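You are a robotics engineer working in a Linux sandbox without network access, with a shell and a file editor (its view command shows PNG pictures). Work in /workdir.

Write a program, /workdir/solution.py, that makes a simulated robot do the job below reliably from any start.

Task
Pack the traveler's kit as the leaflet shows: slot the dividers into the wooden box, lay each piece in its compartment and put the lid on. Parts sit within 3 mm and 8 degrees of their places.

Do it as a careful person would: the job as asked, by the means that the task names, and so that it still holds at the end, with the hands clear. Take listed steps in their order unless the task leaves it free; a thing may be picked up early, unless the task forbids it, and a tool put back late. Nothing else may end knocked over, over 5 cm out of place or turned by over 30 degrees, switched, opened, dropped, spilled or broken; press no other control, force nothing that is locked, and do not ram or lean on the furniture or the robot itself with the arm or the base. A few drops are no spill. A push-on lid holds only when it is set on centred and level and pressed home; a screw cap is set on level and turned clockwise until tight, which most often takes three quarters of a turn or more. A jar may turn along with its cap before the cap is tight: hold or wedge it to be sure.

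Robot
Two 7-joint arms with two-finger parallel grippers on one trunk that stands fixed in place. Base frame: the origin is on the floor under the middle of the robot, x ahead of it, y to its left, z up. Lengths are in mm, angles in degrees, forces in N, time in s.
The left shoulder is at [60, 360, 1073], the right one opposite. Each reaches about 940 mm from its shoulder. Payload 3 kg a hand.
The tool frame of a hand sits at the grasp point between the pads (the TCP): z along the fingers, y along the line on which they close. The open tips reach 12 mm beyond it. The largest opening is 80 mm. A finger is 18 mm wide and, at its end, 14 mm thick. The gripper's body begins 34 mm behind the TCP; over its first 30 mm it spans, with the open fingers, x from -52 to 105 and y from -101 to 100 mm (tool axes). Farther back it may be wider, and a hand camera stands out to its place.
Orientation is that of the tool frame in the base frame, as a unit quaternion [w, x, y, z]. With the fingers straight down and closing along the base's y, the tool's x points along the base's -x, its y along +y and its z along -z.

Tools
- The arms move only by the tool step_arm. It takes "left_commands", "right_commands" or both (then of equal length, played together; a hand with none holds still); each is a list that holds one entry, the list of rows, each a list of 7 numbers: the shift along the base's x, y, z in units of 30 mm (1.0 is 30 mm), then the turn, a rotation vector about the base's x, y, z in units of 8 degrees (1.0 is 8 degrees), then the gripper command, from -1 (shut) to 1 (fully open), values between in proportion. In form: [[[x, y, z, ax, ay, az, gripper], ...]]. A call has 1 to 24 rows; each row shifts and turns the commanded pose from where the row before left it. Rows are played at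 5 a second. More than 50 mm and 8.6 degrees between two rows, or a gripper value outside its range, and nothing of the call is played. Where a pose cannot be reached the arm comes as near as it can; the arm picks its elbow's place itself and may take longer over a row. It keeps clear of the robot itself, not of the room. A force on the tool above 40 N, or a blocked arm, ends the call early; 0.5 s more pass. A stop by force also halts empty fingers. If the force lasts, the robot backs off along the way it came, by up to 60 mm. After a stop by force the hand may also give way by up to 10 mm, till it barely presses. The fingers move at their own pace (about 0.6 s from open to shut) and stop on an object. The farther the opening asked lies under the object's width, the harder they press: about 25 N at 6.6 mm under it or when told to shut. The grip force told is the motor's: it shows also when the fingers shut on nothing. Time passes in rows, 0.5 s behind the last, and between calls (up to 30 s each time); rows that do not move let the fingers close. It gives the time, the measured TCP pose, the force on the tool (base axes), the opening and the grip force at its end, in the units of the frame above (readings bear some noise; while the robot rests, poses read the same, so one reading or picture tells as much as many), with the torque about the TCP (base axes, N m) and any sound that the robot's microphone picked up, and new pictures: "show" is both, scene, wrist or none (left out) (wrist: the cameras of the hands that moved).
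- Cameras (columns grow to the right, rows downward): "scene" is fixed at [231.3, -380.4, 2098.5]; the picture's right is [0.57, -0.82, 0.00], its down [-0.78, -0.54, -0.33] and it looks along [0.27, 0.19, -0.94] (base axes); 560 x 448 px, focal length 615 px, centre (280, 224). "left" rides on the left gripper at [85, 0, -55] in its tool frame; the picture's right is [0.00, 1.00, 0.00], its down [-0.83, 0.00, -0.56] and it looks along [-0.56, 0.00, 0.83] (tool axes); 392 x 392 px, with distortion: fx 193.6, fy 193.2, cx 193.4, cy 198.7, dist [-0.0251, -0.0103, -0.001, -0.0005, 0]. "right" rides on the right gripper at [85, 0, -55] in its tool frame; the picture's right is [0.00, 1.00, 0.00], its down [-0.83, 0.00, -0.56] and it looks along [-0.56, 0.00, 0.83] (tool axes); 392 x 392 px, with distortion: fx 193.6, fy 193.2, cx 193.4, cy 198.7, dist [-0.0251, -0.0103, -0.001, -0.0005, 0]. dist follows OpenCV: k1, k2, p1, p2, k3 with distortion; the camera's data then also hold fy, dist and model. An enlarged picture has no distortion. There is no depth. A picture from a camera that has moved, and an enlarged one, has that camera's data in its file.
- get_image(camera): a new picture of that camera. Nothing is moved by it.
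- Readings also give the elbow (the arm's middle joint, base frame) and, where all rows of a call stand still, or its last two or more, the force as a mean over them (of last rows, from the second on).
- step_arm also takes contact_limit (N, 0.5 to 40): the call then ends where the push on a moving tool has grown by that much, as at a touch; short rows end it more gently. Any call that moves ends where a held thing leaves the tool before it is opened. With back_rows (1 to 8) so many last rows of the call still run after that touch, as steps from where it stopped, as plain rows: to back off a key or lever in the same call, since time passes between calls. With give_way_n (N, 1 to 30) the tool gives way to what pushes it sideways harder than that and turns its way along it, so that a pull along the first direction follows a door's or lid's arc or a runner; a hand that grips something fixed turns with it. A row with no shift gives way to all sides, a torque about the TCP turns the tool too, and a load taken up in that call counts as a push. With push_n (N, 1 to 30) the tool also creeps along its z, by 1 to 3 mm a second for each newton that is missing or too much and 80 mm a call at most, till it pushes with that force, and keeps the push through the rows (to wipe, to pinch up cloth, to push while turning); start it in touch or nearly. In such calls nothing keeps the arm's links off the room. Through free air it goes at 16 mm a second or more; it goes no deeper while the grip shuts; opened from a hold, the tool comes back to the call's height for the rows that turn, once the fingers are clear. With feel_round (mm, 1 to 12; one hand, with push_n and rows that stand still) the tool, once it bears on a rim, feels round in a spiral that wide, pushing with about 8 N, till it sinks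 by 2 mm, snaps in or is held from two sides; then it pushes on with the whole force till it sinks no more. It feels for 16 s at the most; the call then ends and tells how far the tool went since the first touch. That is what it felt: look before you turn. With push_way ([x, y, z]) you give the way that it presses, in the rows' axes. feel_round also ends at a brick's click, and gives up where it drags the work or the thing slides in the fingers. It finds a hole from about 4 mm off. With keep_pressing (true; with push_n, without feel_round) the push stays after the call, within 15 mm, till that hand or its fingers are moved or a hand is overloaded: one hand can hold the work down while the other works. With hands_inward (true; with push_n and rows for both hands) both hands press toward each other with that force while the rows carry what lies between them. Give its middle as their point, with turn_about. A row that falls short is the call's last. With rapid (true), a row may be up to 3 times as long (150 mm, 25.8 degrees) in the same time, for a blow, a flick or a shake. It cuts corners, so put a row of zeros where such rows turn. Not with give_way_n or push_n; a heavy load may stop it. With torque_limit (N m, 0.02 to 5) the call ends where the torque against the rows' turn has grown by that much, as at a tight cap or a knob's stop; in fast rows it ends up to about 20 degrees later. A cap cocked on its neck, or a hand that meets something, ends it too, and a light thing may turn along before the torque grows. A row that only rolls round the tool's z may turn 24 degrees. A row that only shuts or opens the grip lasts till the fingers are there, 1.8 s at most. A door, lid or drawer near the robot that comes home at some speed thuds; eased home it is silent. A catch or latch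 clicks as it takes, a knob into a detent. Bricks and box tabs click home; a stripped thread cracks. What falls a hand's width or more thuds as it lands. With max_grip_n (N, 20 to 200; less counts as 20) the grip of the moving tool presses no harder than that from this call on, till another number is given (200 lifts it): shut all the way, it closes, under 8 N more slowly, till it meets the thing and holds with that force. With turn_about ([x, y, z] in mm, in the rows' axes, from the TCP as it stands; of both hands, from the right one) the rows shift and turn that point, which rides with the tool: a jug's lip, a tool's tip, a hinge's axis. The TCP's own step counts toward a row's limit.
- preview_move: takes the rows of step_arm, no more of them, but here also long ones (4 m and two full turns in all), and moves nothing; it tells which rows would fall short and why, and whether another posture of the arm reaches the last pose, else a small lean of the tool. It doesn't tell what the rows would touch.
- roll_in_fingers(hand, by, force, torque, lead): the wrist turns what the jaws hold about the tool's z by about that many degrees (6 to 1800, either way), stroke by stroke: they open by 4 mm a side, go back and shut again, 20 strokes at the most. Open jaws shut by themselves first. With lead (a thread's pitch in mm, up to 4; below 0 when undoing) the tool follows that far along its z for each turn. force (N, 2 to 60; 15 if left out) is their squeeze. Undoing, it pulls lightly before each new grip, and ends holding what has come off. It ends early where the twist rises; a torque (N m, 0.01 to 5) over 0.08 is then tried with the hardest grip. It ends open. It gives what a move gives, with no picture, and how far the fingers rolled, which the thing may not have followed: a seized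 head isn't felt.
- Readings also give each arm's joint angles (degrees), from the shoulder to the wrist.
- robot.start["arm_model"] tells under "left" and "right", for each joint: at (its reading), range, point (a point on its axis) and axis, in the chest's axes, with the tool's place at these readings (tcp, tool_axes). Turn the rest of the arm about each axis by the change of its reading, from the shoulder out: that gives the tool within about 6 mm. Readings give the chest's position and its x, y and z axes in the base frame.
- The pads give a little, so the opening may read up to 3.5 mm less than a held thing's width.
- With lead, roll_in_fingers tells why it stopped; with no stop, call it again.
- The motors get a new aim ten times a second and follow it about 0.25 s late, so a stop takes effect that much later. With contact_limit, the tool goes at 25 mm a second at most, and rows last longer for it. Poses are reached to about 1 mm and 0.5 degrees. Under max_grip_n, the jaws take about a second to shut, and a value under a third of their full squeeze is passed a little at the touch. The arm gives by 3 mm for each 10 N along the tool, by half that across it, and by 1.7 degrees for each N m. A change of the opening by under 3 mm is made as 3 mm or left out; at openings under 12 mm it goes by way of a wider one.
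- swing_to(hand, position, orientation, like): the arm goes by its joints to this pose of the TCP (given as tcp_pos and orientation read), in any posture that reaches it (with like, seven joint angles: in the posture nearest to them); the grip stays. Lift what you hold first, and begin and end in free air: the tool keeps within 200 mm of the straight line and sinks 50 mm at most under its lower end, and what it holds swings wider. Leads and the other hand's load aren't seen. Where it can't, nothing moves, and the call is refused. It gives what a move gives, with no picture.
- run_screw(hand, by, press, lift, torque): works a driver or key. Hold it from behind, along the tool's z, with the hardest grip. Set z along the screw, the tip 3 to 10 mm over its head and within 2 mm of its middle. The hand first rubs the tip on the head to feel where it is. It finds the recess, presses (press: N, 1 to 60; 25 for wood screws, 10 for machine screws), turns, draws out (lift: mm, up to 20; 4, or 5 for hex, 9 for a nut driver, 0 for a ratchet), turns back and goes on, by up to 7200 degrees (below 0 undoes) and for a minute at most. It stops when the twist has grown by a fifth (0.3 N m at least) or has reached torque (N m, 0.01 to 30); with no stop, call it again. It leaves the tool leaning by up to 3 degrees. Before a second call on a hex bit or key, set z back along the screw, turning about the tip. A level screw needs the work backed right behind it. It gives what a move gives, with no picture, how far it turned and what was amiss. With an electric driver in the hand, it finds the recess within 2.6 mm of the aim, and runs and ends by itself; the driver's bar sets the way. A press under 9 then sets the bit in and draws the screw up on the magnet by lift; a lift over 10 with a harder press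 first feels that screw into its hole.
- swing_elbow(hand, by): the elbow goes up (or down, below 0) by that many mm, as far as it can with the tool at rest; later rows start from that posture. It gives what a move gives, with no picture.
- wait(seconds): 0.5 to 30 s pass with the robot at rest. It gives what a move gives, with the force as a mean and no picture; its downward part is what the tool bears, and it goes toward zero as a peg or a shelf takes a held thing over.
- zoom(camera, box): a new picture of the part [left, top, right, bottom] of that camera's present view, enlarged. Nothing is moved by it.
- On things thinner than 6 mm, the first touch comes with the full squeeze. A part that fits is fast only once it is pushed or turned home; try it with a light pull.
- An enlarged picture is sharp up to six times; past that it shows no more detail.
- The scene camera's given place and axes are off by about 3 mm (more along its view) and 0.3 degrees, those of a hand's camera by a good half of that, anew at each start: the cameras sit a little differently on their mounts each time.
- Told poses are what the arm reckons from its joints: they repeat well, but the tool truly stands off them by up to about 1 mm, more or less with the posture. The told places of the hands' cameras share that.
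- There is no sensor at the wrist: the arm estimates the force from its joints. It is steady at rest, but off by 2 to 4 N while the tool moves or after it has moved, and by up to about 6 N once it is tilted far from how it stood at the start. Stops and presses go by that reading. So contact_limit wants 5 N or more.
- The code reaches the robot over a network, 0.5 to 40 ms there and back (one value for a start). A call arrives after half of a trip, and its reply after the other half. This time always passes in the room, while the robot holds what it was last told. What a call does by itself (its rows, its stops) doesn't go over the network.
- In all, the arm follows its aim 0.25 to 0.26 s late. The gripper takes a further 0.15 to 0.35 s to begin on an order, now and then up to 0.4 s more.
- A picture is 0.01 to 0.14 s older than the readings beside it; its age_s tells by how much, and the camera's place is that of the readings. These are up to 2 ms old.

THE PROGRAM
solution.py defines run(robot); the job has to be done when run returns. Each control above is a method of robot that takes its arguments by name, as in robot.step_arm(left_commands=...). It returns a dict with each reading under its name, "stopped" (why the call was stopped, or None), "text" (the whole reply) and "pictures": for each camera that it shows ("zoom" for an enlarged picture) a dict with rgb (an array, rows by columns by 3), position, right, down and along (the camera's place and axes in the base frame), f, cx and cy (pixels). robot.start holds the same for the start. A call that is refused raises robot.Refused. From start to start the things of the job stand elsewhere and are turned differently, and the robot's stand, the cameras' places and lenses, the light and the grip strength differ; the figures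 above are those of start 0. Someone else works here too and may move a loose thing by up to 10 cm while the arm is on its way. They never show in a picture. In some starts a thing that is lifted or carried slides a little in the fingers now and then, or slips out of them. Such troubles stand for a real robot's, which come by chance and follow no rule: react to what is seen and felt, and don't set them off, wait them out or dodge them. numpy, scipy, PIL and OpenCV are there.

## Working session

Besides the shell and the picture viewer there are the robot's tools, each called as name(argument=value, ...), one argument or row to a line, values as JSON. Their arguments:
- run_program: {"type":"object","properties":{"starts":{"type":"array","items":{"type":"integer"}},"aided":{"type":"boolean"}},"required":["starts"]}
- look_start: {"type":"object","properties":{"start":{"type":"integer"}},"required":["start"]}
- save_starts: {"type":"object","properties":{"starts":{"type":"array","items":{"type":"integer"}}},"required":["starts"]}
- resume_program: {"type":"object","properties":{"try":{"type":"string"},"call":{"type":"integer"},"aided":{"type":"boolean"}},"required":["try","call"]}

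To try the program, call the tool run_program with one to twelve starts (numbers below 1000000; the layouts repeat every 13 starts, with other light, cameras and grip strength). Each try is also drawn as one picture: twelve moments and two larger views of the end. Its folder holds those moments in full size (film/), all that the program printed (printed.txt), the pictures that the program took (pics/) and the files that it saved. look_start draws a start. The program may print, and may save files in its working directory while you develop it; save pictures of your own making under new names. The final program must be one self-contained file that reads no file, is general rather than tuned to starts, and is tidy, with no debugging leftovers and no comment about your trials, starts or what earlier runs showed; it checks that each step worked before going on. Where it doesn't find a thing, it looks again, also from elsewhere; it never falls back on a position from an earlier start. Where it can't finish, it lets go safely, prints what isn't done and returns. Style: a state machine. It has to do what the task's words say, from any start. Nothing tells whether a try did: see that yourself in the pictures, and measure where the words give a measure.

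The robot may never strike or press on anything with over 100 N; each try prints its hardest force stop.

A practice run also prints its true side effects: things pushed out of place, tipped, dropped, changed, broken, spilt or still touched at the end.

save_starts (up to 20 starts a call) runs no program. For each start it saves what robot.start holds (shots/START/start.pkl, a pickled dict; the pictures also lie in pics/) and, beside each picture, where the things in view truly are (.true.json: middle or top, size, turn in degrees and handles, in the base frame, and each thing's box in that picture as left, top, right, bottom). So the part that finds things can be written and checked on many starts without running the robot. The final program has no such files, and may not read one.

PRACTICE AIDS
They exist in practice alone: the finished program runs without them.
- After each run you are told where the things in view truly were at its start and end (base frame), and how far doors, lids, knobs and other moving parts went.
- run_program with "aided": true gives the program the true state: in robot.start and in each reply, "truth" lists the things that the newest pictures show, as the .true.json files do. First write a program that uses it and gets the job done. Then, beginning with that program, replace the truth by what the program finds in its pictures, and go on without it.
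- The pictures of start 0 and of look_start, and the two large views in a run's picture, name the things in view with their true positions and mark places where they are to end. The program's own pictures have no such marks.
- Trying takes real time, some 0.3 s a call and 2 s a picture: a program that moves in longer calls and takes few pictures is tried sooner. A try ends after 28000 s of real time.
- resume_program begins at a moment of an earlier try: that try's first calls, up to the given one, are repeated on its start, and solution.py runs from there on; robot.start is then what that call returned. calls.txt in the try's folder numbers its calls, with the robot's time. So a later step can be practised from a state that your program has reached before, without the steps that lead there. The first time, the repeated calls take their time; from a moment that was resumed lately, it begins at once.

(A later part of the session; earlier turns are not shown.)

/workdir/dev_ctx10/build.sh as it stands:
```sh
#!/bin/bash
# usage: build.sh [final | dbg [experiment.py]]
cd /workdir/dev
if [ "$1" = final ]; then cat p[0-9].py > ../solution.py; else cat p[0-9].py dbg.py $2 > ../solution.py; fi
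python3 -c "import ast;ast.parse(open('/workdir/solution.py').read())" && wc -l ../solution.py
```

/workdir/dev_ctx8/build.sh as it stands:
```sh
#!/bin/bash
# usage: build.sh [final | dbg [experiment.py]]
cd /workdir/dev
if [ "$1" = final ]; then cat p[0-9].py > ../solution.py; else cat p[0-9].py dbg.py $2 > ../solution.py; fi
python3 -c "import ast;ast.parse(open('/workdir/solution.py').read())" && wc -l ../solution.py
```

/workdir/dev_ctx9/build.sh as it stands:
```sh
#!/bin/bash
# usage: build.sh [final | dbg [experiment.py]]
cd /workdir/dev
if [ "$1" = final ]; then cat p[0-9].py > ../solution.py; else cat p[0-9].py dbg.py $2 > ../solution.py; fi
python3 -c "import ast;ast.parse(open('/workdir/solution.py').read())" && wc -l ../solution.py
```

```bash
cd /workdir; cat dev/p0.py dev/p1.py dev/p4.py
```

```text
"""Packs the traveler's kit: dividers into the box, each piece into its compartment, lid on.

Lengths are in mm and angles in degrees. A pose is a 4 x 4 matrix in the base frame; a thing's
own frame lies in the middle of its underside, with x along its length.
"""
import copy
import itertools
from collections import Counter
from contextlib import suppress
from dataclasses import dataclass

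import cv2
import numpy as np
from scipy.spatial.transform import Rotation

TABLE = 740.0
UP = np.array([0.0, 0.0, 1.0])


# --------------------------------------------------------------------------------- geometry

def frame(position=(0, 0, 0), yaw=0.0, pitch=0.0, roll=0.0):
    pose = np.eye(4)
    pose[:3, :3] = Rotation.from_euler("ZYX", [yaw, pitch, roll], degrees=True).as_matrix()
    pose[:3, 3] = position
    return pose


def shifted(pose, by):
    """The pose moved along the base's axes."""
    pose = pose.copy()
    pose[:3, 3] += by
    return pose


def apply(pose, points):
    return np.asarray(points, float) @ pose[:3, :3].T + pose[:3, 3]


def inverse(pose):
    return np.linalg.inv(pose)


def yaw_of(pose):
    return float(np.degrees(np.arctan2(pose[1, 0], pose[0, 0])))


def laid_on(z, pose):
    """The pose made level, at that height."""
    return frame((*pose[:2, 3], z), yaw_of(pose))


def same_way(pose, other):
    """The pose, turned end for end if it then points more like the other."""
    return pose @ frame(yaw=180 * (pose[:3, 0] @ other[:3, 0] < 0))


def lean_of(pose):
    return float(np.degrees(np.arccos(np.clip(abs(pose[2, 2]), 0, 1))))


def wrap(angle, period=360.0):
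    return (angle + period / 2) % period - period / 2


def heading(angle):
    angle = np.radians(angle)
    return np.stack([np.cos(angle), np.sin(angle), 0 * angle], -1)


def rotation_vector(matrix):
    return Rotation.from_matrix(matrix).as_rotvec(degrees=True)


def turn_from(start, end):
    """The rotation vector, in the base's axes, that leads from one pose to the other."""
    return rotation_vector(end[:3, :3] @ start[:3, :3].T)


def rotation_matrix(vector):
    return Rotation.from_rotvec(vector, degrees=True).as_matrix()


def unit(vectors):
    return vectors / np.maximum(np.linalg.norm(vectors, axis=-1, keepdims=True), 1e-9)


def grid(*axes):
    return np.stack(np.meshgrid(*axes, indexing="ij"), -1).reshape(-1, len(axes)).astype(float)


def span(low, high, step):
    return np.linspace(low, high, int(np.ceil(abs(high - low) / step)) + 1)


def oblong(length, width, x=0.0, y=0.0):
    return np.array([[-1, -1], [1, -1], [1, 1], [-1, 1]]) * [length / 2, width / 2] + [x, y]


def disc(diameter, x=0.0, y=0.0):
    return heading(np.arange(0, 360, 7.5))[:, :2] * diameter / 2 + [x, y]


def at_height(outline, z):
    return np.column_stack([outline, np.full(len(outline), float(z))])


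# ------------------------------------------------------------------------------- the things

def rim(outline, z, step, side=1, face=1):
    """Edge points round an outline, as rows of point, tangent and the normals of the two faces there.

    side is 1 for an outer wall and -1 for an inner one; face is 1 for a top edge and -1 for a foot.
    """
    legs = np.roll(outline, -1, axis=0) - outline
    ends = np.concatenate([[0], np.cumsum(np.linalg.norm(legs, axis=1))])
    if len(outline) == 4:
        way = np.concatenate([np.linspace(a, b, 2 * max(int((b - a) / step), 4) + 1)[1::2]
                              for a, b in zip(ends, ends[1:])])
    else:
        way = np.arange(step / 2, ends[-1], step)
    leg = np.searchsorted(ends, way) - 1
    tangents = unit(legs[leg])
    points = outline[leg] + tangents * (way - ends[leg])[:, None]
    return np.hstack([at_height(points, z), at_height(tangents, 0),
                      at_height(side * tangents[:, ::-1] * [1, -1], 0), at_height(0 * points, face)])


def prism(outline, height, step):
    """The edges of a body that stands on this outline."""
    edges = [rim(outline, height, step), rim(outline, 0, 2 * step, face=-1)]
    if len(outline) == 4:
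        edges += [[[x, y, z, *UP, np.sign(x), 0, 0, 0, np.sign(y), 0]]
                  for x, y in outline for z in np.linspace(2, height - 2, 6)]
    return np.vstack(edges)


def block(length, width, top, x=0.0, y=0.0, bottom=0.0):
    return x, y, length, width, bottom, top


@dataclass
class Kind:
    """What a thing looks like.

    patches: (outline, colour, weight) in the plane at the height face; each is painted over those before.
    turn: the turn after which the patches repeat, 0 for a round thing.
    marks: lines of points across a detail that tells one end from the other.
    golden: whether it glints, so that its edges are told by their yellow alone.
    """
    size: tuple
    edges: np.ndarray
    face: float
    patches: list
    turn: float = 180.0
    round: bool = False
    blocks: list = None
    marks: list = ()
    golden: bool = False

    def __post_init__(self):
        self.blocks = self.blocks or [block(*self.size)]

    def outline(self, margin=0.0):
        length, width = self.size[0] + 2 * margin, self.size[1] + 2 * margin
        return disc(length) if self.round else oblong(length, width)


def flat_piece(size, colour, edges=(), patches=(), marks=()):
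    outline = oblong(*size[:2])
    return Kind(size, np.vstack([prism(outline, size[2], 1.5), *edges]), size[2],
                [(oblong(size[0] + 18, size[1] + 18), colour, -1), (outline, colour, 1), *patches], marks=marks)


def tape(colour):
    edges = np.vstack([prism(disc(35.2), 15, 1.2), rim(disc(25), 15, 1.2, side=-1)])
    patches = [(disc(52), colour, -1), (disc(35), colour, 1.2), (disc(22), colour, -0.4)]
    return Kind((35, 35, 15), edges, 15, patches, turn=0, round=True)


SEAL = np.interp(np.arange(360), np.arange(0, 360, 6), [  # a wax seal's radius, degree by degree
    174, 174, 173, 170, 168, 166, 165, 164, 164, 164, 164, 164, 163, 162, 161, 161, 161, 162, 163, 166,
    168, 170, 171, 171, 169, 167, 163, 160, 157, 155, 156, 162, 170, 177, 179, 174, 169, 166, 164, 164,
    164, 164, 165, 166, 167, 168, 167, 167, 165, 163, 160, 158, 157, 157, 158, 161, 164, 168, 171, 173,
], period=360) / 10


def tin(colour):
    seal = heading(np.arange(0, 360, 6))[:, :2] * SEAL[::6, None]
    edges = np.vstack([prism(disc(39.7), 12.5, 1.5), rim(seal, 14, 0.8)])
    return Kind((40, 40, 16), edges, 14, [(disc(50), colour, -1.3), (disc(32), colour, 1)], turn=0, round=True)


def divider(length, notches=()):
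    patches = [(oblong(length + 14, 20), "wood", -1), (oblong(length, 5), "wood", 1)]
    return Kind((length, 3, 22), prism(oblong(length, 3), 22, 1.5), 22, patches,
                marks=[grid(span(x - 5, x + 5, 0.4), [0], [22]) for x in notches])


def key():
    bow = disc(1) * [15.4, 18] + [30.1, 0]
    hole = disc(1)[::-1] * [9.2, 12.2] + [30.1, 0]
    shaft, bit = rim(oblong(49, 3.9, -13.4), 2.2, 1.2), rim(oblong(6.8, 5.8, -31.1, -4.9), 4, 1)
    edges = np.vstack([shaft[shaft[:, 6] < 0.5], bit[bit[:, 7] < 0.5], rim(bow, 2.2, 1), rim(hole, 2.2, 1)])
    patches = [(oblong(92, 30), "wood", -1), (oblong(76, 5), "wood", 1), (bow, "wood", 1), (hole, "wood", -1)]
    return Kind((76, 18, 4.5), edges, 2.2, patches, turn=360, golden=True,
                blocks=[block(76, 5, 4.5), block(16, 19, 4, 30.1), block(8, 7, 4.5, -31, -5)])


FLOOR, RIB_TOP, RIM, LIP = 5.0, 26.0, 40.0, 6.0
CROSS_SLOTS = (-45.0, 24.0)
WALLS = [block(237, 6, RIM, 0, 70.5), block(237, 6, RIM, 0, -70.5),
         block(6, 147, RIM, 115.5), block(6, 147, RIM, -115.5)]
RIBS = [block(12, 5, RIB_TOP, x, y) for x in CROSS_SLOTS for y in (-65, 65)]
RIBS += [block(5, 12, RIB_TOP, x) for x in (-110, 110)]
KNOB, KNOB_TOP = 22.0, 32.0

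KINDS = {
    "box": Kind((237, 147, RIM),
                np.vstack([rim(oblong(237, 147), RIM, 4), rim(oblong(225, 135), RIM, 4, side=-1),
                           rim(oblong(225, 135), FLOOR, 7, side=-1, face=-1), rim(oblong(237, 147), 0, 7, face=-1)]),
                20, [(oblong(275, 185), "red", -1), (oblong(222, 132), "red", 1.4)],
                blocks=[*WALLS, *RIBS, block(237, 147, FLOOR)],
                marks=[grid(span(x - 8, x + 8, 0.5), [y], [RIB_TOP]) for x in CROSS_SLOTS for y in (-64.5, 64.5)]),
    "lid": Kind((237, 147, 11), np.vstack([rim(oblong(237, 147), 11, 4), rim(oblong(214, 124), 11, 4)]),
                11, [(oblong(262, 172), "wood", -0.5), (oblong(237, 147), "wood", 1), (oblong(214, 124), "wood", -0.5),
                     (oblong(214, 124), "white", 0.5)],
                blocks=[block(237, 147, 11), block(KNOB, KNOB, KNOB_TOP)]),
    "divider rest": Kind((110, 100, 12),
                         np.vstack([rim(oblong(110, 100), 4, 3), rim(oblong(12, 100, -40), 12, 3),
                                    rim(oblong(12, 100, 40), 12, 3)]),
                         8, [(oblong(140, 130), "wood", -1), (oblong(110, 100), "wood", 1.2)],
                         blocks=[block(110, 100, 4), block(12, 100, 12, -40), block(12, 100, 12, 40)]),
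    "key rest": Kind((70, 32, 11),
                     np.vstack([rim(oblong(70, 32), 3, 2), rim(oblong(8, 31, -27), 11, 2),
                                rim(oblong(8, 31, 27), 11, 2)]),
                     7, [(oblong(92, 52), "wood", -1), (oblong(70, 32), "wood", 1)],
                     blocks=[block(70, 32, 3), block(8, 32, 11, -27), block(8, 32, 11, 27)]),
    "long divider": divider(224, CROSS_SLOTS),
    "first short divider": divider(134),
    "second short divider": divider(134),
    "bee tin": tin("wood"),
    "tree tin": tin("green"),
    "teal tape": tape("teal"),
    "stamp box": flat_piece((46, 33, 15.7), "blue", [rim(oblong(19.1, 25.1, x), 16, 2) for x in (-10.6, 10.6)],
                            [(oblong(39, 24), "blue", -0.3)]),
    "pink tickets": flat_piece((63.6, 31.6, 16), "pink", marks=[grid([x], span(-8, 8, 0.4), [16]) for x in (-24, -23)]),
    "manila tags": flat_piece((70, 35, 14.7), "yellow", marks=[grid([-27], span(-7, 7, 0.4), [15])]),
    "red tape": tape("red"),
    "key": key(),
}

PLACES = {  # in the box's frame, in the leaflet's order
    "long divider": frame((0, 0, FLOOR)),
    "first short divider": frame((CROSS_SLOTS[0], 0, FLOOR), 90),
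    "second short divider": frame((CROSS_SLOTS[1], 0, FLOOR), 90),
    "bee tin": frame((-79.5, 34.5, FLOOR)),
    "tree tin": frame((-79.5, -34.5, FLOOR)),
    "teal tape": frame((-10.5, 34.5, FLOOR)),
    "stamp box": frame((-10.5, -34.5, FLOOR)),
    "pink tickets": frame((69, 34.5, FLOOR)),
    "manila tags": frame((69, -34.5, FLOOR)),
    "red tape": frame((-10.5, 34.5, FLOOR + 15)),
    "key": frame((69, -34.5, FLOOR + 14.7)),
    "lid": frame((0, 0, RIM - LIP)),
}
DIVIDERS = list(PLACES)[:3]
PIECES = list(PLACES)[3:-1]
NOTCHES = {name: [(x, 17) for x in CROSS_SLOTS] if name == "long divider" else [(0, 5)] for name in DIVIDERS}
LIES_ON = {"red tape": "teal tape", "key": "manila tags"}



def lies_flat(pose):
    """Whether a divider at this pose lies on a face rather than standing on its edge."""
    return abs(pose[2, 1]) > 0.7


def upper_face(pose):
    """The middle of a flat divider's upper face, in its own frame and with z pointing out of it."""
    return frame((0, 1.5 * np.sign(pose[2, 1]), 11), roll=-90 * np.sign(pose[2, 1]))

# ----------------------------------------------------------------------------------- an arm

PICTURE = 392
ELBOW_LEAN = {"left": 0.0, "right": -8.0}
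LEFT_UPRIGHT, LEFT_SIDEWAYS = (29, 17, 0, 110, 0, 53, 29), (-35, 40, 58, 127, 127, 47, 0)  # postures, as joint angles
CARRY = TABLE + RIM + 24
TURN_STEP = 7.5
OUT_OF_REACH = "out of reach"


class Setback(Exception):
    """A step did not work; the job may still go on after a new look."""


class Arm:
    """One arm with its gripper and its camera."""

    def __init__(self, robot, hand):
        self.robot, self.hand = robot, hand
        self.lens = robot.start["pictures"][hand]
        self.mount, self.calibrated = np.eye(4), False
        self.wall = -np.inf  # the y of the wall on the right, once it has been seen
        self.read(robot.start)
        self.aim, self.opening, self.aim_known, self.at_rest = self.pose, 80.0, True, True

    def read(self, reply):
        w, x, y, z = reply[f"{self.hand}_orientation"]
        self.pose = frame(reply[f"{self.hand}_tcp_pos"])
        self.pose[:3, :3] = Rotation.from_quat([x, y, z, w]).as_matrix()
        self.width = reply[f"{self.hand}_width"]
        self.joints = reply[f"{self.hand}_joint angles"]

    def heed(self, reply):
        """Takes in the reply to a move, and returns why the move ended early, if it did."""
        self.read(reply)
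        self.at_rest = False
        reason = reply["stopped"] or (OUT_OF_REACH if OUT_OF_REACH in reply["text"] else None)
        if reason:
            self.aim, self.aim_known = self.pose, False
            if "left the tool" in reason:
                raise Setback("the held thing slipped out of the fingers")
        return reason

    def play(self, poses, **options):
        """Leads the tool through the poses, and returns why it was stopped, if it was."""
        rows = []
        for a, b in zip([self.aim, *poses], poses):
            shift = b[:3, 3] - a[:3, 3]
            parts = int(np.linalg.norm(shift) / 49) + 1
            rows += [[*shift / 30 / parts, *turn_from(a, b) / 8 / parts, self.opening / 40 - 1]] * parts
        for first in range(0, len(rows), 24):
            commands = {f"{self.hand}_commands": [np.round(rows[first:first + 24], 5).tolist()]}
            stopped = self.heed(self.robot.step_arm(**commands, **options))
            if stopped:
                return stopped
        self.aim = poses[-1]
        return None

    def path(self, goal, step, turn):
        """Poses on the straight way to the goal that keep the last joint within its range."""
        start, hand = self.aim, self.hand
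        twist = bearing(hand, goal[:3, 3]) - winding(hand, goal) - bearing(hand, start[:3, 3]) + winding(hand, start)
        first, last = swing_of(start), swing_of(goal)
        turned_back = rotation_matrix(-twist * UP) @ last
        carried = np.linalg.norm(turned_back - first) < np.linalg.norm(last - first) / 2  # keeps a load level
        lean = (turned_back if carried else last) - first
        way = goal[:3, 3] - start[:3, 3]
        count = int(np.ceil(1.25 * max(np.linalg.norm(way) / step, np.hypot(twist, np.linalg.norm(lean)) / turn, 0.1)))
        shares = np.linspace(0, 1, count + 1)[1:]
        poses = []
        for share in shares - 0.25 * np.sin(2 * np.pi * shares) / (2 * np.pi):
            pose = upright(*start[:3, 3] + share * way, twist_of(start) + share * twist)
            swing = rotation_matrix(carried * share * twist * UP) @ (first + share * lean)
            pose[:3, :3] = rotation_matrix(swing) @ pose[:3, :3]
            poses.append(pose)
        return poses

    def in_bounds(self, tool):
        """The pose, drawn in till it lies well within reach and clear of the wall."""
        way = wrist_of(self.hand, tool)[0] - SHOULDERS[self.hand]
        excess = np.linalg.norm(way[:2]) - np.sqrt((UPPER_ARM + FOREARM - 6) ** 2 - way[2] ** 2)
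        tool = shifted(tool, -max(excess, 0) * unit(way * [1, 1, 0]))
        return shifted(tool, (0, max(self.wall + 4 - apply(tool, hand_points(80))[:, 1].min(), 0), 0))

    def follow(self, poses):
        stopped = self.play(poses)
        miss = inverse(poses[-1]) @ self.pose
        if stopped == OUT_OF_REACH and np.linalg.norm([*miss[:3, 3], *rotation_vector(miss[:3, :3])]) < 3:
            return
        if stopped:
            raise Setback(f"the {self.hand} arm was stopped: {stopped}")

    def move(self, goal, step=40.0, turn=TURN_STEP):
        """A move through free air, straight unless a turn on the way would swing the hand out of bounds."""
        poses = self.path(goal, step, turn)
        if np.linalg.norm(turn_from(self.aim, goal)) > 5:
            poses[:-1] = map(self.in_bounds, poses[:-1])
        self.follow(poses)
        if not self.aim_known:
            self.aim_known = True
            miss = self.pose[:3, 3] - self.aim[:3, 3]
            twist = turn_from(self.aim, self.pose)
            self.aim = shifted(self.aim, miss - miss.clip(-0.4, 0.4))
            self.aim[:3, :3] = rotation_matrix(twist - twist.clip(-0.3, 0.3)) @ self.aim[:3, :3]

    def touch(self, goal, force=8.0, step=4.0):
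        """A slow straight move that ends where it meets something; returns how far short of the goal."""
        way = unit(goal[:3, 3] - self.aim[:3, 3])
        for _ in range(2):  # the force is only an estimate, so a touch counts once it is felt again
            if not self.play(self.path(goal, step, 2.0), contact_limit=force):
                break
            self.aim = shifted(goal, way * ((self.pose[:3, 3] - goal[:3, 3]) @ way))
        return float((goal[:3, 3] - self.pose[:3, 3]) @ way)

    def press(self, goal, force):
        """Presses down with that force, and keeps it up on the way to the goal."""
        poses = [self.aim] * 5 + self.path(goal, 4.0, 3.0) + [goal] * 2
        if self.play(poses, push_n=force, push_way=[0, 0, -1]) == OUT_OF_REACH:  # which cuts such a call short
            self.play(self.path(shifted(goal, (self.pose[2, 3] - 1 - goal[2, 3]) * UP), 4.0, 3.0), contact_limit=20)
        self.aim, self.aim_known = self.pose, False

    def rise(self, by, step=20.0):
        self.move(shifted(self.aim, by * UP), step)

    def grip(self, opening, rows=1):
        self.opening = min(opening, 80.0)
        self.play([self.aim] * rows)
        return self.width

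    def swing(self, goal, like):
        """Goes to the goal by the joints, into the posture most like these angles."""
        x, y, z, w = Rotation.from_matrix(goal[:3, :3]).as_quat()
        stopped = self.heed(self.robot.swing_to(hand=self.hand, position=goal[:3, 3].tolist(),
                                                orientation=[w, x, y, z], like=np.float64(like).tolist()))
        if stopped:
            raise Setback(f"the {self.hand} arm was stopped: {stopped}")
        self.aim = goal

    def tuck_elbow(self):
        """Turning the tool swings the elbow out sideways; this brings it back, leaning a little off the wall."""
        change = ELBOW_LEAN[self.hand] - self.joints[2]
        if abs(change) > 9:
            with suppress(self.robot.Refused):
                self.swing(self.aim, self.joints + change * np.array([-0.8, 0, 1, 0, -0.8, 0, 0.4]))

    def travel(self, goal, step=40.0):
        """Goes up clear of everything, across and down to the goal; turns only well away from wall and leaflet."""
        if lean_of(self.aim) > 60:
            self.swing(upright(*self.aim[:3, 3], 0), LEFT_UPRIGHT)
        start = self.aim
        level = max(aloft(start)[2, 3], aloft(goal)[2, 3], min(start[2, 3], goal[2, 3]))
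        stops = [shifted(pose, max(level - pose[2, 3], 0) * UP) for pose in (start, goal)]
        if np.linalg.norm(turn_from(start, goal)) > 12:
            inner = [eased(pose, EASY_LEAN if self.hand == "right" else 90) for pose in stops]
            for pose in inner:
                pose[:2, 3] = min(pose[0, 3], 810), max(pose[1, 3], self.wall + 200)
            stops[1:1] = inner
        for stop in stops:
            if not np.allclose(stop, self.aim, atol=1e-3):
                poses = self.path(stop, step, TURN_STEP)
                for leg in np.array_split(poses, len(poses) // 14 + 1):
                    self.move(self.in_bounds(leg[-1]), step)
                    self.tuck_elbow()
        if not np.allclose(goal, self.aim, atol=1e-3):
            self.move(goal, step)

    def look(self, points=None, margin=0.15):
        """A picture enlarged so that the points just fit in, or the whole view."""
        low, side = np.zeros(2), PICTURE
        if points is not None:
            local = (apply(inverse(self.pose), points) - CAMERA_PLACE) @ CAMERA_AXES.T
            pixels = self.lens["f"] * local[:, :2] / np.maximum(local[:, 2:], 1) + [self.lens["cx"], self.lens["cy"]]
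            pixels = pixels.clip(0, PICTURE)
            side = int(np.clip(np.ptp(pixels, axis=0).max() * (1 + 2 * margin), PICTURE / 6, PICTURE))
            low = ((pixels.min(0) + pixels.max(0) - side) / 2).clip(0, PICTURE - side)
        return self.zoom(*low, side)

    def zoom(self, left, top, side):
        if not self.at_rest:  # a picture is a little older than the readings beside it
            self.heed(self.robot.wait(seconds=0.5))
            self.at_rest = True
        box = [int(left), int(top), int(left) + side, int(top) + side]
        picture = self.robot.zoom(camera=self.hand, box=box)["pictures"]["zoom"]
        return View(picture, self.pose, self.width, self.mount)


def aloft(tool):
    """The pose raised, if need be, till the hand and what it may hold pass over the box."""
    lowest = min(apply(tool, hand_points(40))[:, 2].min() - 5, lowest_tip(tool) - 12)
    return shifted(tool, max(CARRY - lowest, 0) * UP)
```

```bash
cd /workdir; dev/build.sh dbg; awk 'length>120' dev/p?.py; cat dev/p3.py
```

```text
2304 ../solution.py

# --------------------------------------------------------------------------------- planning

SHOULDERS = {"left": np.array([60.0, 360.0, 1073.0]), "right": np.array([60.0, -360.0, 1073.0])}
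UPPER_ARM, FOREARM, ELBOW_CRANK = 326.5, 392.5, 12.1
WRIST_OFFSET, HAND_LENGTH = 88.0, 207.0
WRIST_MIDDLE, WRIST_RANGE = {"left": 45.0, "right": -45.0}, 164.0
FINGERS_DOWN = np.diag([-1.0, 1.0, -1.0])
TIP, PAD = 12.0, 5.0
WALL_GAP = 20.0  # between the table and the wall on its right
EASY_LEAN = 18.0  # close in, a stronger lean straightens the wrist, which then rolls freely

HOLDS = {  # how far the fingertips reach down from a thing's top, and how far over its place it is let go
    "bee tin": (9, 10), "tree tin": (9, 10), "teal tape": (7, 6), "red tape": (8, 1),
    "stamp box": (6, 9), "pink tickets": (6, 9), "manila tags": (6, 12), "key": (7, 5),
    **{name: (11, 0) for name in DIVIDERS},
}


def upright(x, y, z, yaw):
    pose = frame((x, y, z), yaw)
    pose[:3, :3] = pose[:3, :3] @ FINGERS_DOWN
    return pose


def tool_poses(tips, yaws, tilts=0.0):
    """Poses with the pads over the tips and their lowest edge at that height; tilt is about the closing line."""
    yaws, tilts, _ = np.broadcast_arrays(np.atleast_1d(yaws), tilts, np.atleast_2d(tips)[:, 0])
    tools = np.tile(np.eye(4), (len(yaws), 1, 1))
    turns = Rotation.from_euler("ZY", np.column_stack([yaws, -tilts]), degrees=True)
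    tools[:, :3, :3] = turns.as_matrix() @ FINGERS_DOWN
    tools[:, :3, 3] = tips - PAD * tools[:, :3, 2] * [1, 1, 0]
    tools[:, 2, 3] += -TIP * tools[:, 2, 2] + 9 * np.abs(tools[:, 2, 0])
    return tools


def twist_of(tools):
    """How far the tools are turned about the vertical, whatever their lean."""
    return np.degrees(np.arctan2(-tools[..., 1, 0] - tools[..., 0, 1], tools[..., 1, 1] - tools[..., 0, 0]))


def swing_of(tool):
    """The tool's lean as a level rotation vector."""
    return unit(np.cross(tool[:3, 2], UP)) * lean_of(tool)


def eased(tool, lean):
    """The pose set more upright, so that it leans by no more than that."""
    tool = tool.copy()
    tool[:3, :3] = rotation_matrix(-unit(swing_of(tool)) * max(lean_of(tool) - lean, 0)) @ tool[:3, :3]
    return tool


def winding(hand, tools):
    """About how far the last joint is turned from the middle of its range."""
    return wrap(bearing(hand, tools[..., :3, 3]) - twist_of(tools) - WRIST_MIDDLE[hand])


def wrist_of(hand, tools):
    """The wrist, with the elbow up: its centre, its turn from the middle of its range, its roll and its bend."""
    axis = tools[..., :3, 2]
    flange = tools[..., :3, 3] - HAND_LENGTH * axis - SHOULDERS[hand]
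    forearm = unit(flange * [1, 1, 0])
    for share in (1, 0.6, 0.6, 0.6, 0):
        out = unit(forearm - (forearm * axis).sum(-1, keepdims=True) * axis)
        centre = flange - WRIST_OFFSET * out
        far = np.linalg.norm(centre, axis=-1, keepdims=True)
        droop = np.arccos(np.clip((far ** 2 + FOREARM ** 2 - UPPER_ARM ** 2) / (2 * far * FOREARM), -1, 1))
        slope = np.arcsin(centre[..., 2:] / far) - droop - np.radians(ELBOW_CRANK)
        ahead = unit(centre * [1, 1, 0])
        forearm = forearm + share * (ahead * np.cos(slope) + UP * np.sin(slope) - forearm)
    turn = np.degrees(np.arctan2((out * tools[..., :3, 1]).sum(-1), -(out * tools[..., :3, 0]).sum(-1)))
    roll = np.degrees(np.arccos(np.clip((np.cross(axis, out) * np.cross(ahead, UP)).sum(-1), -1, 1)))
    bend = np.degrees(np.arctan2((forearm * out).sum(-1), (forearm * axis).sum(-1)))
    return centre + SHOULDERS[hand], wrap(turn - WRIST_MIDDLE[hand]), roll, bend


def strain(hand, tools, spare=0.0):
    """How hard the poses are for the arm: 0 where they are easy, infinite where they are out of its range."""
    centre, turn, roll, bend = wrist_of(hand, tools)
    slack = UPPER_ARM + FOREARM - np.linalg.norm(centre - SHOULDERS[hand], axis=-1)
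    play = np.where(np.abs(winding(hand, tools)) < 170, WRIST_RANGE - np.abs(turn), 0)
    cost = np.maximum(1 - slack / 15, 0) + np.maximum(1 - play / 60, 0) + np.maximum(1 - bend / 15, 0) + roll / 100
    return np.where((slack > 1 + spare) & (play > 10 + spare + roll / 3) & (roll < 50), cost, np.inf)


def hand_points(opening):
    """Points on the surface of the hand, in the tool frame."""
    def shell(x, y, z):
        points = grid(span(*x, 6), span(*y, 6), span(*z, 6))
        return points[np.isin(points[:, 0], x) | np.isin(points[:, 1], y) | (points[:, 2] == z[1])]

    finger = grid(span(-9, 9, 4.5), span(0, 1, 0.34), span(-34, TIP, 4))
    finger[:, 1] = opening / 2 + finger[:, 1] * (14.3 + 0.6 * np.maximum(-3.7 - finger[:, 2], 0))
    link = [at_height(disc(96), z) for z in (-110, -150, -210)]
    return np.vstack([finger, finger * [1, -1, 1], shell((-22, 22), (-101, 101), (-76, -34)),
                      shell((-52, -22), (-16, 16), (-80, -44)), shell((22, 108), (-22, 22), (-80, -45)),
                      grid([-30, 30], [-98, 98], [-90, -110]), grid([-25, 25], [-95], [-110, -150]), *link])


def clear(relief, hand, tools, opening, stride=1):
    """Which poses keep the hand and the wrist above the relief; with a stride it is only a quick first check."""
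    def above(points):
        return (points[..., 2] > relief[cells_of(points)]).all(-1)

    points = hand_points(opening)[::stride] @ tools[:, :3, :3].transpose(0, 2, 1) + tools[:, None, :3, 3]
    centre, _, _, bend = wrist_of(hand, tools)
    radii = np.where(bend[:, None] < 11, (62, 170, 62), 62)  # a straight wrist may roll far out to the side
    return above(points) & above(centre[:, None] + radii[:, None] * unit(grid([-1, 0, 1], [-1, 0, 1], [-1, 0])))


@dataclass
class Move:
    """One way to move a thing: where the tool takes it and where it leaves it."""
    hand: str
    take: np.ndarray
    leave: np.ndarray
    opening: float
    cost: float


class World:
    """Where the things were last seen, and what the arms can do with them from there."""

    def __init__(self, poses, borders):
        self.poses = poses
        points = cell_points(TABLE)
        past = {side: apply(inverse(pose), points)[:, 0].reshape(SHAPE) for side, pose in borders.items()}
        self.inset = -np.max(list(past.values()), axis=0)
        self.wall = borders["right"][1, 3] - WALL_GAP
        leaflet = np.clip(1.5 * (past["far"] + 4), 0, 300)
        self.room = np.float32(TABLE + 1 + leaflet + 999 * (past["right"] > WALL_GAP - 5))

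    def having(self, **poses):
        """A copy in which some things stand elsewhere, or with None are gone."""
        other = copy.copy(self)
        other.poses = {name: pose for name, pose in {**self.poses, **poses}.items() if pose is not None}
        return other

    def without(self, *names):
        return self.having(**dict.fromkeys(names))

    def place(self, name):
        return self.poses["box"] @ PLACES[name]

    def stands_at(self, pose):
        """Whether one of the dividers lies along this pose."""
        ends = [apply(inverse(self.poses[name]) @ pose, [(-60, 0, 11), (60, 0, 11)])
                for name in DIVIDERS if name in self.poses]
        return any((np.abs(points - (0, 0, 11)) < (130, 5, 9)).all() for points in ends)

    def relief(self, margin):
        """For each cell, the height that the hand has to keep above."""
        solids = []
        for name, pose in self.poses.items():
            for x, y, length, width, bottom, top in KINDS[name].blocks:
                grown = length + 2 * margin, width + 2 * margin
                outline = disc(grown[0]) if KINDS[name].round else oblong(*grown, x, y)
                corners = apply(pose, np.vstack([at_height(outline, bottom), at_height(outline, top)]))
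                solids.append((corners[:, 2].max() + 2, cv2.convexHull(np.float32(corners[:, :2]))[:, 0]))
        relief = np.zeros(SHAPE, np.float32)
        for top, outline in sorted(solids, key=lambda solid: solid[0]):
            paint(relief, outline, top)
        return np.maximum(relief, self.room)

    def effort(self, hand, tools, opening, spare=0.0):
        """The strain of the poses, raised where the hand passes close to something and infinite where it hits."""
        cost = strain(hand, tools, spare)
        hard, soft = self.relief(2.5 + spare / 2), self.relief(7)
        for relief, stride, penalty in ((hard, 23, np.inf), (hard, 1, np.inf), (soft, 1, 0.7)):
            open_ones = np.flatnonzero(np.isfinite(cost))
            cost[open_ones[~clear(relief, hand, tools[open_ones], opening, stride)]] += penalty
        return cost

    def passable(self, tools, start, goal, opening):
        """From which of the poses the right hand can go along with a thing, all the way from start to goal."""
        stops = between(start, goal, int(np.linalg.norm((goal - start)[:3, 3]) / 8) + 3) @ inverse(start)
        on_way = (stops @ tools[:, None]).reshape(-1, 4, 4)
        return clear(self.relief(2.5), "right", on_way, opening).reshape(-1, len(stops)).all(1)

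    def packing(self, name, spare=(0.0, 0.0), giver=None):
        """The best way to take a thing straight to its place in the box, or None.

        spare is for each end of the way; giver is the pose of the other hand, if that holds the thing.
        """
        if lies_flat(self.poses[name]):
            return self.pinching(name)
        holds, opening = packing_holds(name)
        takes = np.vstack([self.poses[name] @ frame(yaw=yaw) @ holds for yaw in own_turns(name)])
        leaves = np.tile(self.place(name) @ holds, (len(takes) // len(holds), 1, 1))
        under = [LIES_ON[name]] if name in LIES_ON and inside(self.poses["box"], self.poses[name]) else []
        ground = self.poses[name][2, 3] + max(KINDS[name].size[2] - 6.5, 0) if under else TABLE
        takes[:, 2, 3] += np.maximum(ground + 1.2 - lowest_tip(takes), 0)
        moves = []
        for hand in hands_for(name):
            cost = self.without(*self.poses).effort(hand, leaves, opening, spare[1]) + np.abs(takes[:, 2, 0]) * 5
            if name == "lid":  # best not turned end for end, and held with the camera over the far long side
                cost += 2 * (leaves[:, :3, 1] @ self.place(name)[:3, 1]) ** 2
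                cost += 3 * (np.abs(wrap(twist_of(leaves) - twist_of(takes))) > 90)
                cost += 4 * (leaves[:, :3, 0] @ heading(bearing(hand, self.place(name)[:3, 3])) < 0.3)
            if giver is not None:
                cost[np.linalg.norm(takes[:, :2, 3] - giver[:2, 3], axis=1) < 65] = np.inf
            open_ones = np.isfinite(cost)
            cost[open_ones] += self.without(name, *under).effort(hand, takes[open_ones], opening, spare[0])
            best = cost.argmin()
            moves += [Move(hand, takes[best], leaves[best], opening, cost[best])] * bool(np.isfinite(cost[best]))
        return min(moves, key=lambda move: move.cost, default=None)

    def pinching(self, name):
        """The best way for the left hand to take a flat divider by its edges, at one end, or None."""
        pose, opening = self.poses[name], 31
        face = frame(apply(pose, (0, 0, 11)), yaw_of(pose), -np.degrees(np.arcsin(pose[2, 0])))
        ends, yaws, tilts, heights = grid((0, 180), (0, 180), (0, 15, 30), (-4, -2, 0, 1)).T
        tips = heading(ends) * (KINDS[name].size[0] / 2 - 10) + heights[:, None] * UP
        takes = face @ tool_poses(tips, ends + yaws, np.where(yaws, tilts, -tilts))  # leaning away from the rest of it
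        cost = self.without(name).effort("left", takes, opening) + tilts / 15 + heights / 3
        take = shifted(takes[cost.argmin()], -2 * UP)  # so that the tips brush what it lies on
        return Move("left", take, take, opening, cost.min()) if np.isfinite(cost.min()) else None

    def fetching(self, name, spare=0.0):
        """The ways to take a piece off the table, however awkward, as (cost, tool, opening, twist), best first.

        twist is how far the closing jaws will turn the piece.
        """
        kind, pose, ways = KINDS[name], self.poses[name], []
        length, width, height = kind.size
        if kind.round:
            sides = [(np.arange(0, 360, 10), 0, length + 10, (-5, 0, 5))]
        elif name == "key":
            sides = [(np.array([0, 180]), 0, 22, (-8, 0, 8))]
        else:
            sides = [(turn + np.array([0, 180]), twist,
                      across / np.cos(np.radians(twist)) + 18 * np.tan(np.radians(abs(twist))) + 10,
                      span(-along / 2 + 11, along / 2 - 11, 12) if twist == 0 else (-5, 0, 5))
                     for turn, along, across in ((0, length, width), (90, width, length))
                     for twist in (0, -12, 12, -24, 24, -36, 36)]
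        others = self.without(name)
        relief = others.relief(2.5)
        for turns, twist, opening, offsets in sides:
            if opening > 80:
                continue
            turn, tilt, offset, depth = grid(turns + twist, np.arange(-45, 46, 3), offsets, (0, 4)).T
            tip = max(pose[2, 3] + height - 13, TABLE + 2.5) if name != "key" else max(pose[2, 3] - 2, TABLE + 1.2)
            tips = at_height(pose[:2, 3] + offset[:, None] * heading(yaw_of(pose) + turn)[:, :2], tip)
            tips[:, 2] += depth * (name != "key")
            tools = tool_poses(tips, yaw_of(pose) + turn, tilt)
            cost = np.abs(tilt) / 12 + np.abs(offset) / (6 if kind.round else 20) + depth / 8 + abs(twist) / 12
            cost += strain("right", tools, spare)
            chosen = cheapest(cost, len(cost))
            chosen = chosen[clear(relief, "right", tools[chosen], opening, 23)][:500]
            cost = cost[chosen] + others.effort("right", tools[chosen], opening, spare)
            ways += [(c, tool, opening, twist) for c, tool in zip(cost, tools[chosen]) if np.isfinite(c)]
        return sorted(ways, key=lambda way: way[0])

    def staging(self, name, later=None):
        """A way to move a piece to a free spot from which it can be packed, or None.

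        later is the box's pose to come, whose way there has to stay free.
        """
        ways = self.fetching(name)
        if not ways:
            return None
        cost, take, opening, twist = ways[0]
        squared = self.poses[name] @ frame(yaw=twist)
        leave = eased(take, max(EASY_LEAN, lean_of(take) - 24))  # the piece then comes down edge first
        lowest = min(corners_of(name, leave @ inverse(take) @ squared)[:, 2].min(), lowest_tip(leave) - 1.5)
        grasp = inverse(frame((*squared[:2, 3], lowest), yaw_of(squared))) @ leave
        others = self.without(name)
        then = others if later is None else others.having(box=later)
        free = np.uint8((others.relief(0) < TABLE + 2) & (self.inset > 0))
        for pose in [] if later is None else between(self.poses["box"], later):
            paint(free, footprint("box", pose), 0)
        room = cv2.distanceTransform(free, cv2.DIST_L2, 5)[::5, ::5].ravel() * CELL - KINDS[name].size[0] / 2
        spots = cell_points(TABLE).reshape(*SHAPE, 3)[::5, ::5].reshape(-1, 3)
        far = np.linalg.norm(spots[:, :2] - SHOULDERS["right"][:2], axis=1)
        merit = np.minimum(room, 45) - 0.05 * np.linalg.norm(spots - self.poses[name][:3, 3], axis=1)
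        merit[(room < 14) | (far > 785) | (far < 570 + 7 * lean_of(leave)) | (spots[:, 1] > 0)] = -np.inf
        for _ in range(90):
            spot = spots[merit.argmax()]
            if not np.isfinite(merit.max()):
                break
            merit[np.linalg.norm(spots - spot, axis=1) < 20] = -np.inf
            turns = np.array([0, -15, 15, -30, 30] + ([] if lean_of(take) > 10 else [-60, 60, -90, 90, -135, 135]))
            turns = turns + bearing("right", spot) - bearing("right", take[:3, 3])
            poses = np.array([frame(spot, yaw_of(squared) + turn) for turn in turns])
            leaves = poses @ grasp
            costs = others.effort("right", leaves, opening, 3) + np.arange(len(turns)) * 0.05
            for i in np.argsort(costs)[:4]:
                if np.isfinite(costs[i]) and then.having(**{name: poses[i]}).packing(name, (5, 0)):
                    return Move("right", take, leaves[i], opening, cost + costs[i])
        return None

    def dragging(self, name, goals, finger=0):
        """The best way to draw a piece by its top, with the fingertips, to one of the goals, or None.

        With finger 1 or -1 only that one presses on it, and the hand stays off to the side.
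        """
        pose = self.poses[name]
        astride = name == LIES_ON["key"] and inside(self.poses["box"], self.poses.get("key", frame()))
        others = self.without(name, *["key"] * astride)
        opening = 60 if finger else 20 if astride or "tin" in name else 14
        tips = finger * (opening / 2 + np.array([0, 14])) if finger else (-21, 21)
        yaws = np.arange(0, 360, 180 if astride else 15)
        ways = (0, -45, -90, -135) if pose[1, 3] < self.wall + 70 else (0,)  # outwards, or round towards the wall
        leads = (0,) if finger and "tape" in name else (0, 4, 8)  # one finger on a ring's wall would tip it up
        yaws, tilts, ways, leads = grid(yaws, np.arange(0, 41, 5), ways, leads).T
        takes = tool_poses((0, 0, 0), yaw_of(pose) + yaws)
        outwards = tilts[:, None] * heading(bearing("right", pose[:3, 3]) + ways - 90)
        takes[:, :3, :3] = rotation_matrix(outwards) @ takes[:, :3, :3]
        corners = grid([-9, 9], tips, [TIP]) @ takes[:, :3, :3].transpose(0, 2, 1)
        lowest = corners[..., 2:] < corners[..., 2:].min(1, keepdims=True) + 1
        takes[:, :3, 3] = apply(pose, (0, 0, KINDS[name].size[2])) - (corners * lowest).sum(1) / lowest.sum(1)
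        takes[:, :3, 3] += leads[:, None] * unit((goals[0] - pose)[:3, 3] * (1, 1, 0))  # towards the open
        cost = tilts / 12 + leads / 4 + others.effort("right", takes, opening)
        takes, cost = takes[np.isfinite(cost)], cost[np.isfinite(cost)]
        for goal in goals if len(takes) else ():
            halfway, leaves = (at @ inverse(pose) @ takes for at in between(pose, goal, 3)[1:])
            total = cost + sum(others.effort("right", tools, opening) for tools in (halfway, leaves)) / 2
            total[np.abs(winding("right", takes) - winding("right", leaves)) > 190] = np.inf
            chosen = cheapest(total, 30)
            for best in chosen[others.passable(takes[chosen], pose, goal, opening)]:
                return Move("right", takes[best], leaves[best], opening, total[best])
        return None

    def pulling(self, name):
        """A way to draw a piece that the jaws can't get round out into the open, or None."""
        pose = self.poses[name]
        taken = (self.without(name).relief(3) > TABLE + 2) | (self.inset < 0)
        room = cv2.distanceTransform(np.uint8(~taken), cv2.DIST_L2, 5) * CELL
        ranked, outline = [], apply(pose, rim(KINDS[name].outline(1), 0, 5)[:, :3])
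        for length, way in grid((30, 45, 70, 100, 140), np.arange(0, 360, 10)):
            goal = shifted(pose, length * heading(way))
            ahead = outline + np.linspace(0, length, 8)[1:, None, None] * heading(way)
            far = reach_to(goal)
            if not taken[cells_of(ahead)].any() and far < max(reach_to(pose) - 15, 780):
                space = min(room[cells_of(goal[:2, 3])], 80) + min(goal[1, 3] - self.wall, 140)
                ranked.append((length / 3 + max(far - 780, 0) - space, length, goal))
        ranked.sort(key=lambda entry: entry[0])
        goals = [goal for i, (_, length, goal) in enumerate(ranked) if sum(e[1] == length for e in ranked[:i]) < 3]
        moves = (self.dragging(name, goals, finger) for finger in (0, 1, -1) if goals)
        return next(filter(None, moves), None)

    def blocker(self, name):
        """A loose piece that has to go before this thing can be moved, or None."""
        box, place = self.poses["box"], self.poses[name][:3, 3]
        loose = [other for other in PIECES
                 if other != name and other in self.poses and not inside(box, self.poses[other])]
        loose.sort(key=lambda other: np.linalg.norm(self.poses[other][:3, 3] - place) + 200 * (other == "key"))
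        for count in range(1, len(loose) + 1):
            then = self.without(*loose[:count])
            if then.packing(name) or name in PIECES and (then.staging if then.fetching(name) else then.pulling)(name):
                return next((other for other in loose[count - 1::-1] if self.fetching(other)), None)
        return None

    def sliding(self, goal):
        """The best way to pull the box by a wall to the goal, or None."""
        box = self.poses["box"]
        spots = [(x, 70.5 * side, 0) for x in (-80, -40, 0, 40, 80) for side in (-1, 1)]
        spots += [(115.5 * side, y, 90) for y in (-35, 0, 35) for side in (-1, 1)]
        spots = np.vstack([spots, spots + np.array([0, 0, 180])])
        holds = tool_poses(at_height(spots[:, :2], RIM - 11), spots[:, 2])
        takes, leaves = box @ holds, goal @ holds
        pull = unit(leaves[:, :2, 3] - takes[:, :2, 3])
        arm = takes[:, :2, 3] - box[:2, 3]
        cost = np.abs(arm[:, 0] * pull[:, 1] - arm[:, 1] * pull[:, 0]) / 60 + np.linalg.norm(arm, axis=1) / 100
        cost += self.without("box").effort("right", takes, 24) + self.without("box").effort("right", leaves, 24)
        cost[np.abs(winding("right", takes) - winding("right", leaves)) > 120] = np.inf
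        best = cost.argmin()
        return Move("right", takes[best], leaves[best], 24, cost[best]) if np.isfinite(cost[best]) else None

    def peephole(self, hand, over, held):
        """A pose of the hand, near the one over the box, from which its camera sees the box past the held lid."""
        box, edges = self.poses["box"], rim(KINDS["box"].outline(), RIM, 4)
        points, tangents = apply(box, edges[:, :3]), edges[:, 3:6] @ box[:3, :3].T

        def merit(tool):
            corners = corners_of("lid", tool @ held)
            grazes = (corners[:, 2] < self.room[cells_of(corners)] + 15).any()
            if grazes or np.isinf(self.effort(hand, tool[None], KNOB, 3)):
                return -1
            rays = points - apply(tool, CAMERA_PLACE)  # an edge tells most where it is near and seen from above
            sharpness = 100 * unit(rays)[:, 2] / np.linalg.norm(np.cross(tangents, rays), axis=1)
            seen = in_sight(tool, points, [(tool @ held, KINDS["lid"].blocks)])
            return min(*((seen * sharpness ** 2) @ np.abs(edges[:, 3:5])), 2)

        ways = grid((110, 150), bearing(hand, over[:3, 3]) + np.array([180, 150, 210, 120, 240, 90, 270]))
        return max((shifted(over, length * heading(way)) for length, way in ways), key=merit)

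    def serves(self, names, spare=0.0):
        """Whether, with the box where it is, each of these things can be got to its place."""
        return (all(self.packing(name, (spare, spare)) for name in names if name not in PIECES)
                and not self.hindered(names, spare))

    def hindered(self, names, spare=0.0):
        """The pieces among these that can't be taken or can't be laid in, whatever other pieces are cleared away."""
        def able(name):
            laying = strain("right", self.place(name) @ packing_holds(name)[0], spare).min()
            alone = self.without(*(other for other in PIECES if other != name))
            return np.isfinite(laying) and (alone.packing(name) or alone.fetching(name) or alone.pulling(name))
        return [name for name in names if name in PIECES and not able(name)]

    def box_goal(self, names, wanted=None):
        """Where to pull the box so that it serves these things, with the pieces to clear away first, or None.

        There it also leaves the hand room to fetch the wanted piece.
        """
        box = self.poses["box"]
        steps = grid(np.arange(-152, 81, 8), np.arange(-140, 141, 10), np.arange(-45, 46, 5))
        goals = np.tile(box, (len(steps), 1, 1))
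        goals[:, :3, :3] = Rotation.from_euler("z", steps[:, 2], degrees=True).as_matrix() @ box[:3, :3]
        goals[:, :2, 3] += steps[:, :2]
        way = np.linalg.norm(steps[:, :2], axis=1)
        cost = way / 100 + np.abs(steps[:, 2]) / 50 + 0.5 * (way > 47) + 0.5 * (np.abs(steps[:, 2]) > 27)
        for name in names:
            holds = packing_holds(name)[0]
            starts = np.array([self.poses[name] @ frame(yaw=yaw) @ holds for yaw in own_turns(name)])
            open_ones = np.flatnonzero(np.isfinite(cost))
            least = np.full(len(open_ones), np.inf)
            for hand in hands_for(name):
                for hold in holds[np.isfinite(strain(hand, starts)).any(0) | (name in PIECES)]:
                    leaves = goals[open_ones] @ (PLACES[name] @ hold)
                    least = np.minimum(least, strain(hand, leaves, 5) + 5 * abs(hold[2, 0]))
            cost[open_ones] += least * (0.5 if name == "lid" else 0.15)
        steps, goals, cost = (array[np.isfinite(cost)] for array in (steps, goals, cost))
        corners = goals[:, None, :3, :3] @ at_height(KINDS["box"].outline(), 0)[..., None]
        cost[self.inset[cells_of(corners[..., 0] + goals[:, None, :3, 3])].min(1) < 12] = np.inf
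        in_way = {name: swept(box, steps, name, pose) for name, pose in self.poses.items()
                  if name != "box" and not inside(box, pose)}
        for name, hit in in_way.items():
            cost[hit] += 1.5 if name in PIECES and name != "key" and self.fetching(name) else np.inf
        for _, take, opening, _ in self.without("box").fetching(wanted)[:1] if wanted else []:
            hand = apply(take, hand_points(opening))
            cost[gap(box, steps, hand[hand[:, 2] < TABLE + RIM + 3]) < 7] = np.inf
        for _ in range(60):
            if not len(cost) or not np.isfinite(cost.min()):
                break
            best = cost.argmin()
            cleared = [name for name, hit in in_way.items() if hit[best]]
            then = self.having(box=goals[best], **dict.fromkeys(cleared))
            rest = [name for name in names if name not in cleared]
            if all(then.packing(name, (3, 3)) for name in rest if name not in PIECES):
                stuck = then.hindered(rest, 3)
                movable = "key" not in stuck and all(self.fetching(name) for name in stuck)
                if movable and self.without(*cleared).sliding(goals[best]):
                    return goals[best], cleared + stuck
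            cost[(np.abs(steps - steps[best]) < (9, 11, 6)).all(1)] = np.inf
        return None


def cheapest(costs, count):
    """The indices of so many of the finite costs at most, the lowest first."""
    return np.argsort(costs)[:min(np.isfinite(costs).sum(), count)]


def bearing(hand, points):
    way = points - SHOULDERS[hand]
    return np.degrees(np.arctan2(way[..., 1], way[..., 0]))


def reach_to(pose):
    return float(np.linalg.norm(pose[:2, 3] - SHOULDERS["right"][:2]))


def lowest_tip(tools):
    return tools[..., 2, 3] + TIP * tools[..., 2, 2] - 9 * np.abs(tools[..., 2, 0])


def inside(box, pose):
    return bool((np.abs(apply(inverse(box), pose[:3, 3])[:2]) < (118, 73)).all())


def between(start, end, count=6):
    turn = wrap(yaw_of(end) - yaw_of(start))
    return [frame(start[:3, 3] + share * (end[:3, 3] - start[:3, 3]), yaw_of(start) + share * turn)
            for share in np.linspace(0, 1, count)]


def gap(box, steps, points):
    """For each step (x, y, turn) of the box, how far it then is from the nearest of the points."""
    way = heading(yaw_of(box) + steps[:, 2])
    x, y = (points[:, :2] - box[:2, 3] - steps[:, None, :2]).transpose(2, 0, 1)
    along, across = x * way[:, :1] + y * way[:, 1:2], y * way[:, :1] - x * way[:, 1:2]
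    return np.maximum(np.abs(along) - 118.5, np.abs(across) - 73.5).min(1)


def swept(box, steps, name, pose):
    """For each step of the box, whether it comes too close to that thing on its way."""
    points = np.vstack([apply(pose, rim(KINDS[name].outline(), 0, 8)[:, :3])[:, :2], footprint(name, pose)[:4]])
    least = min(8.0, gap(box, np.zeros((1, 3)), points)[0] - 1.5)
    return np.any([gap(box, steps * share, points) < least for share in (0.15, 0.3, 0.5, 0.75, 1)], axis=0)


def hands_for(name):
    return ("left", "right") if name == "lid" else ("right",)


def own_turns(name):
    """The turns that leave a thing looking the same."""
    if "tape" in name:
        return np.arange(0, 360, 15)
    return (0, 180) if "short" in name or name == "lid" else (0,)


def packing_holds(name):
    """The tool poses, in a thing's own frame, with which it can be set into the box, and the opening for them."""
    length, width, height = KINDS[name].size
    if name == "lid":
        yaws, tilts = grid(np.arange(0, 360, 10), (-16, -22, -28, -34)).T  # so the camera sees past it
        return tool_poses((0, 0, KNOB_TOP - 16), yaws, tilts), KNOB + 16
    tip = height - HOLDS[name][0]
    if name in DIVIDERS:
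        yaws, tilts = grid((0, 180), (0, -6, 6, -12, -18)).T
        return tool_poses(heading(yaws) * (86 - length / 2) + (0, 0, tip), yaws, tilts), 16
    if KINDS[name].round:
        return tool_poses((0, 0, tip), (45, 135, 225, 315)), length + 10
    return tool_poses((1 if name == "key" else 0, 0, tip), (0, 180)), 14 if name == "key" else width + 10
```

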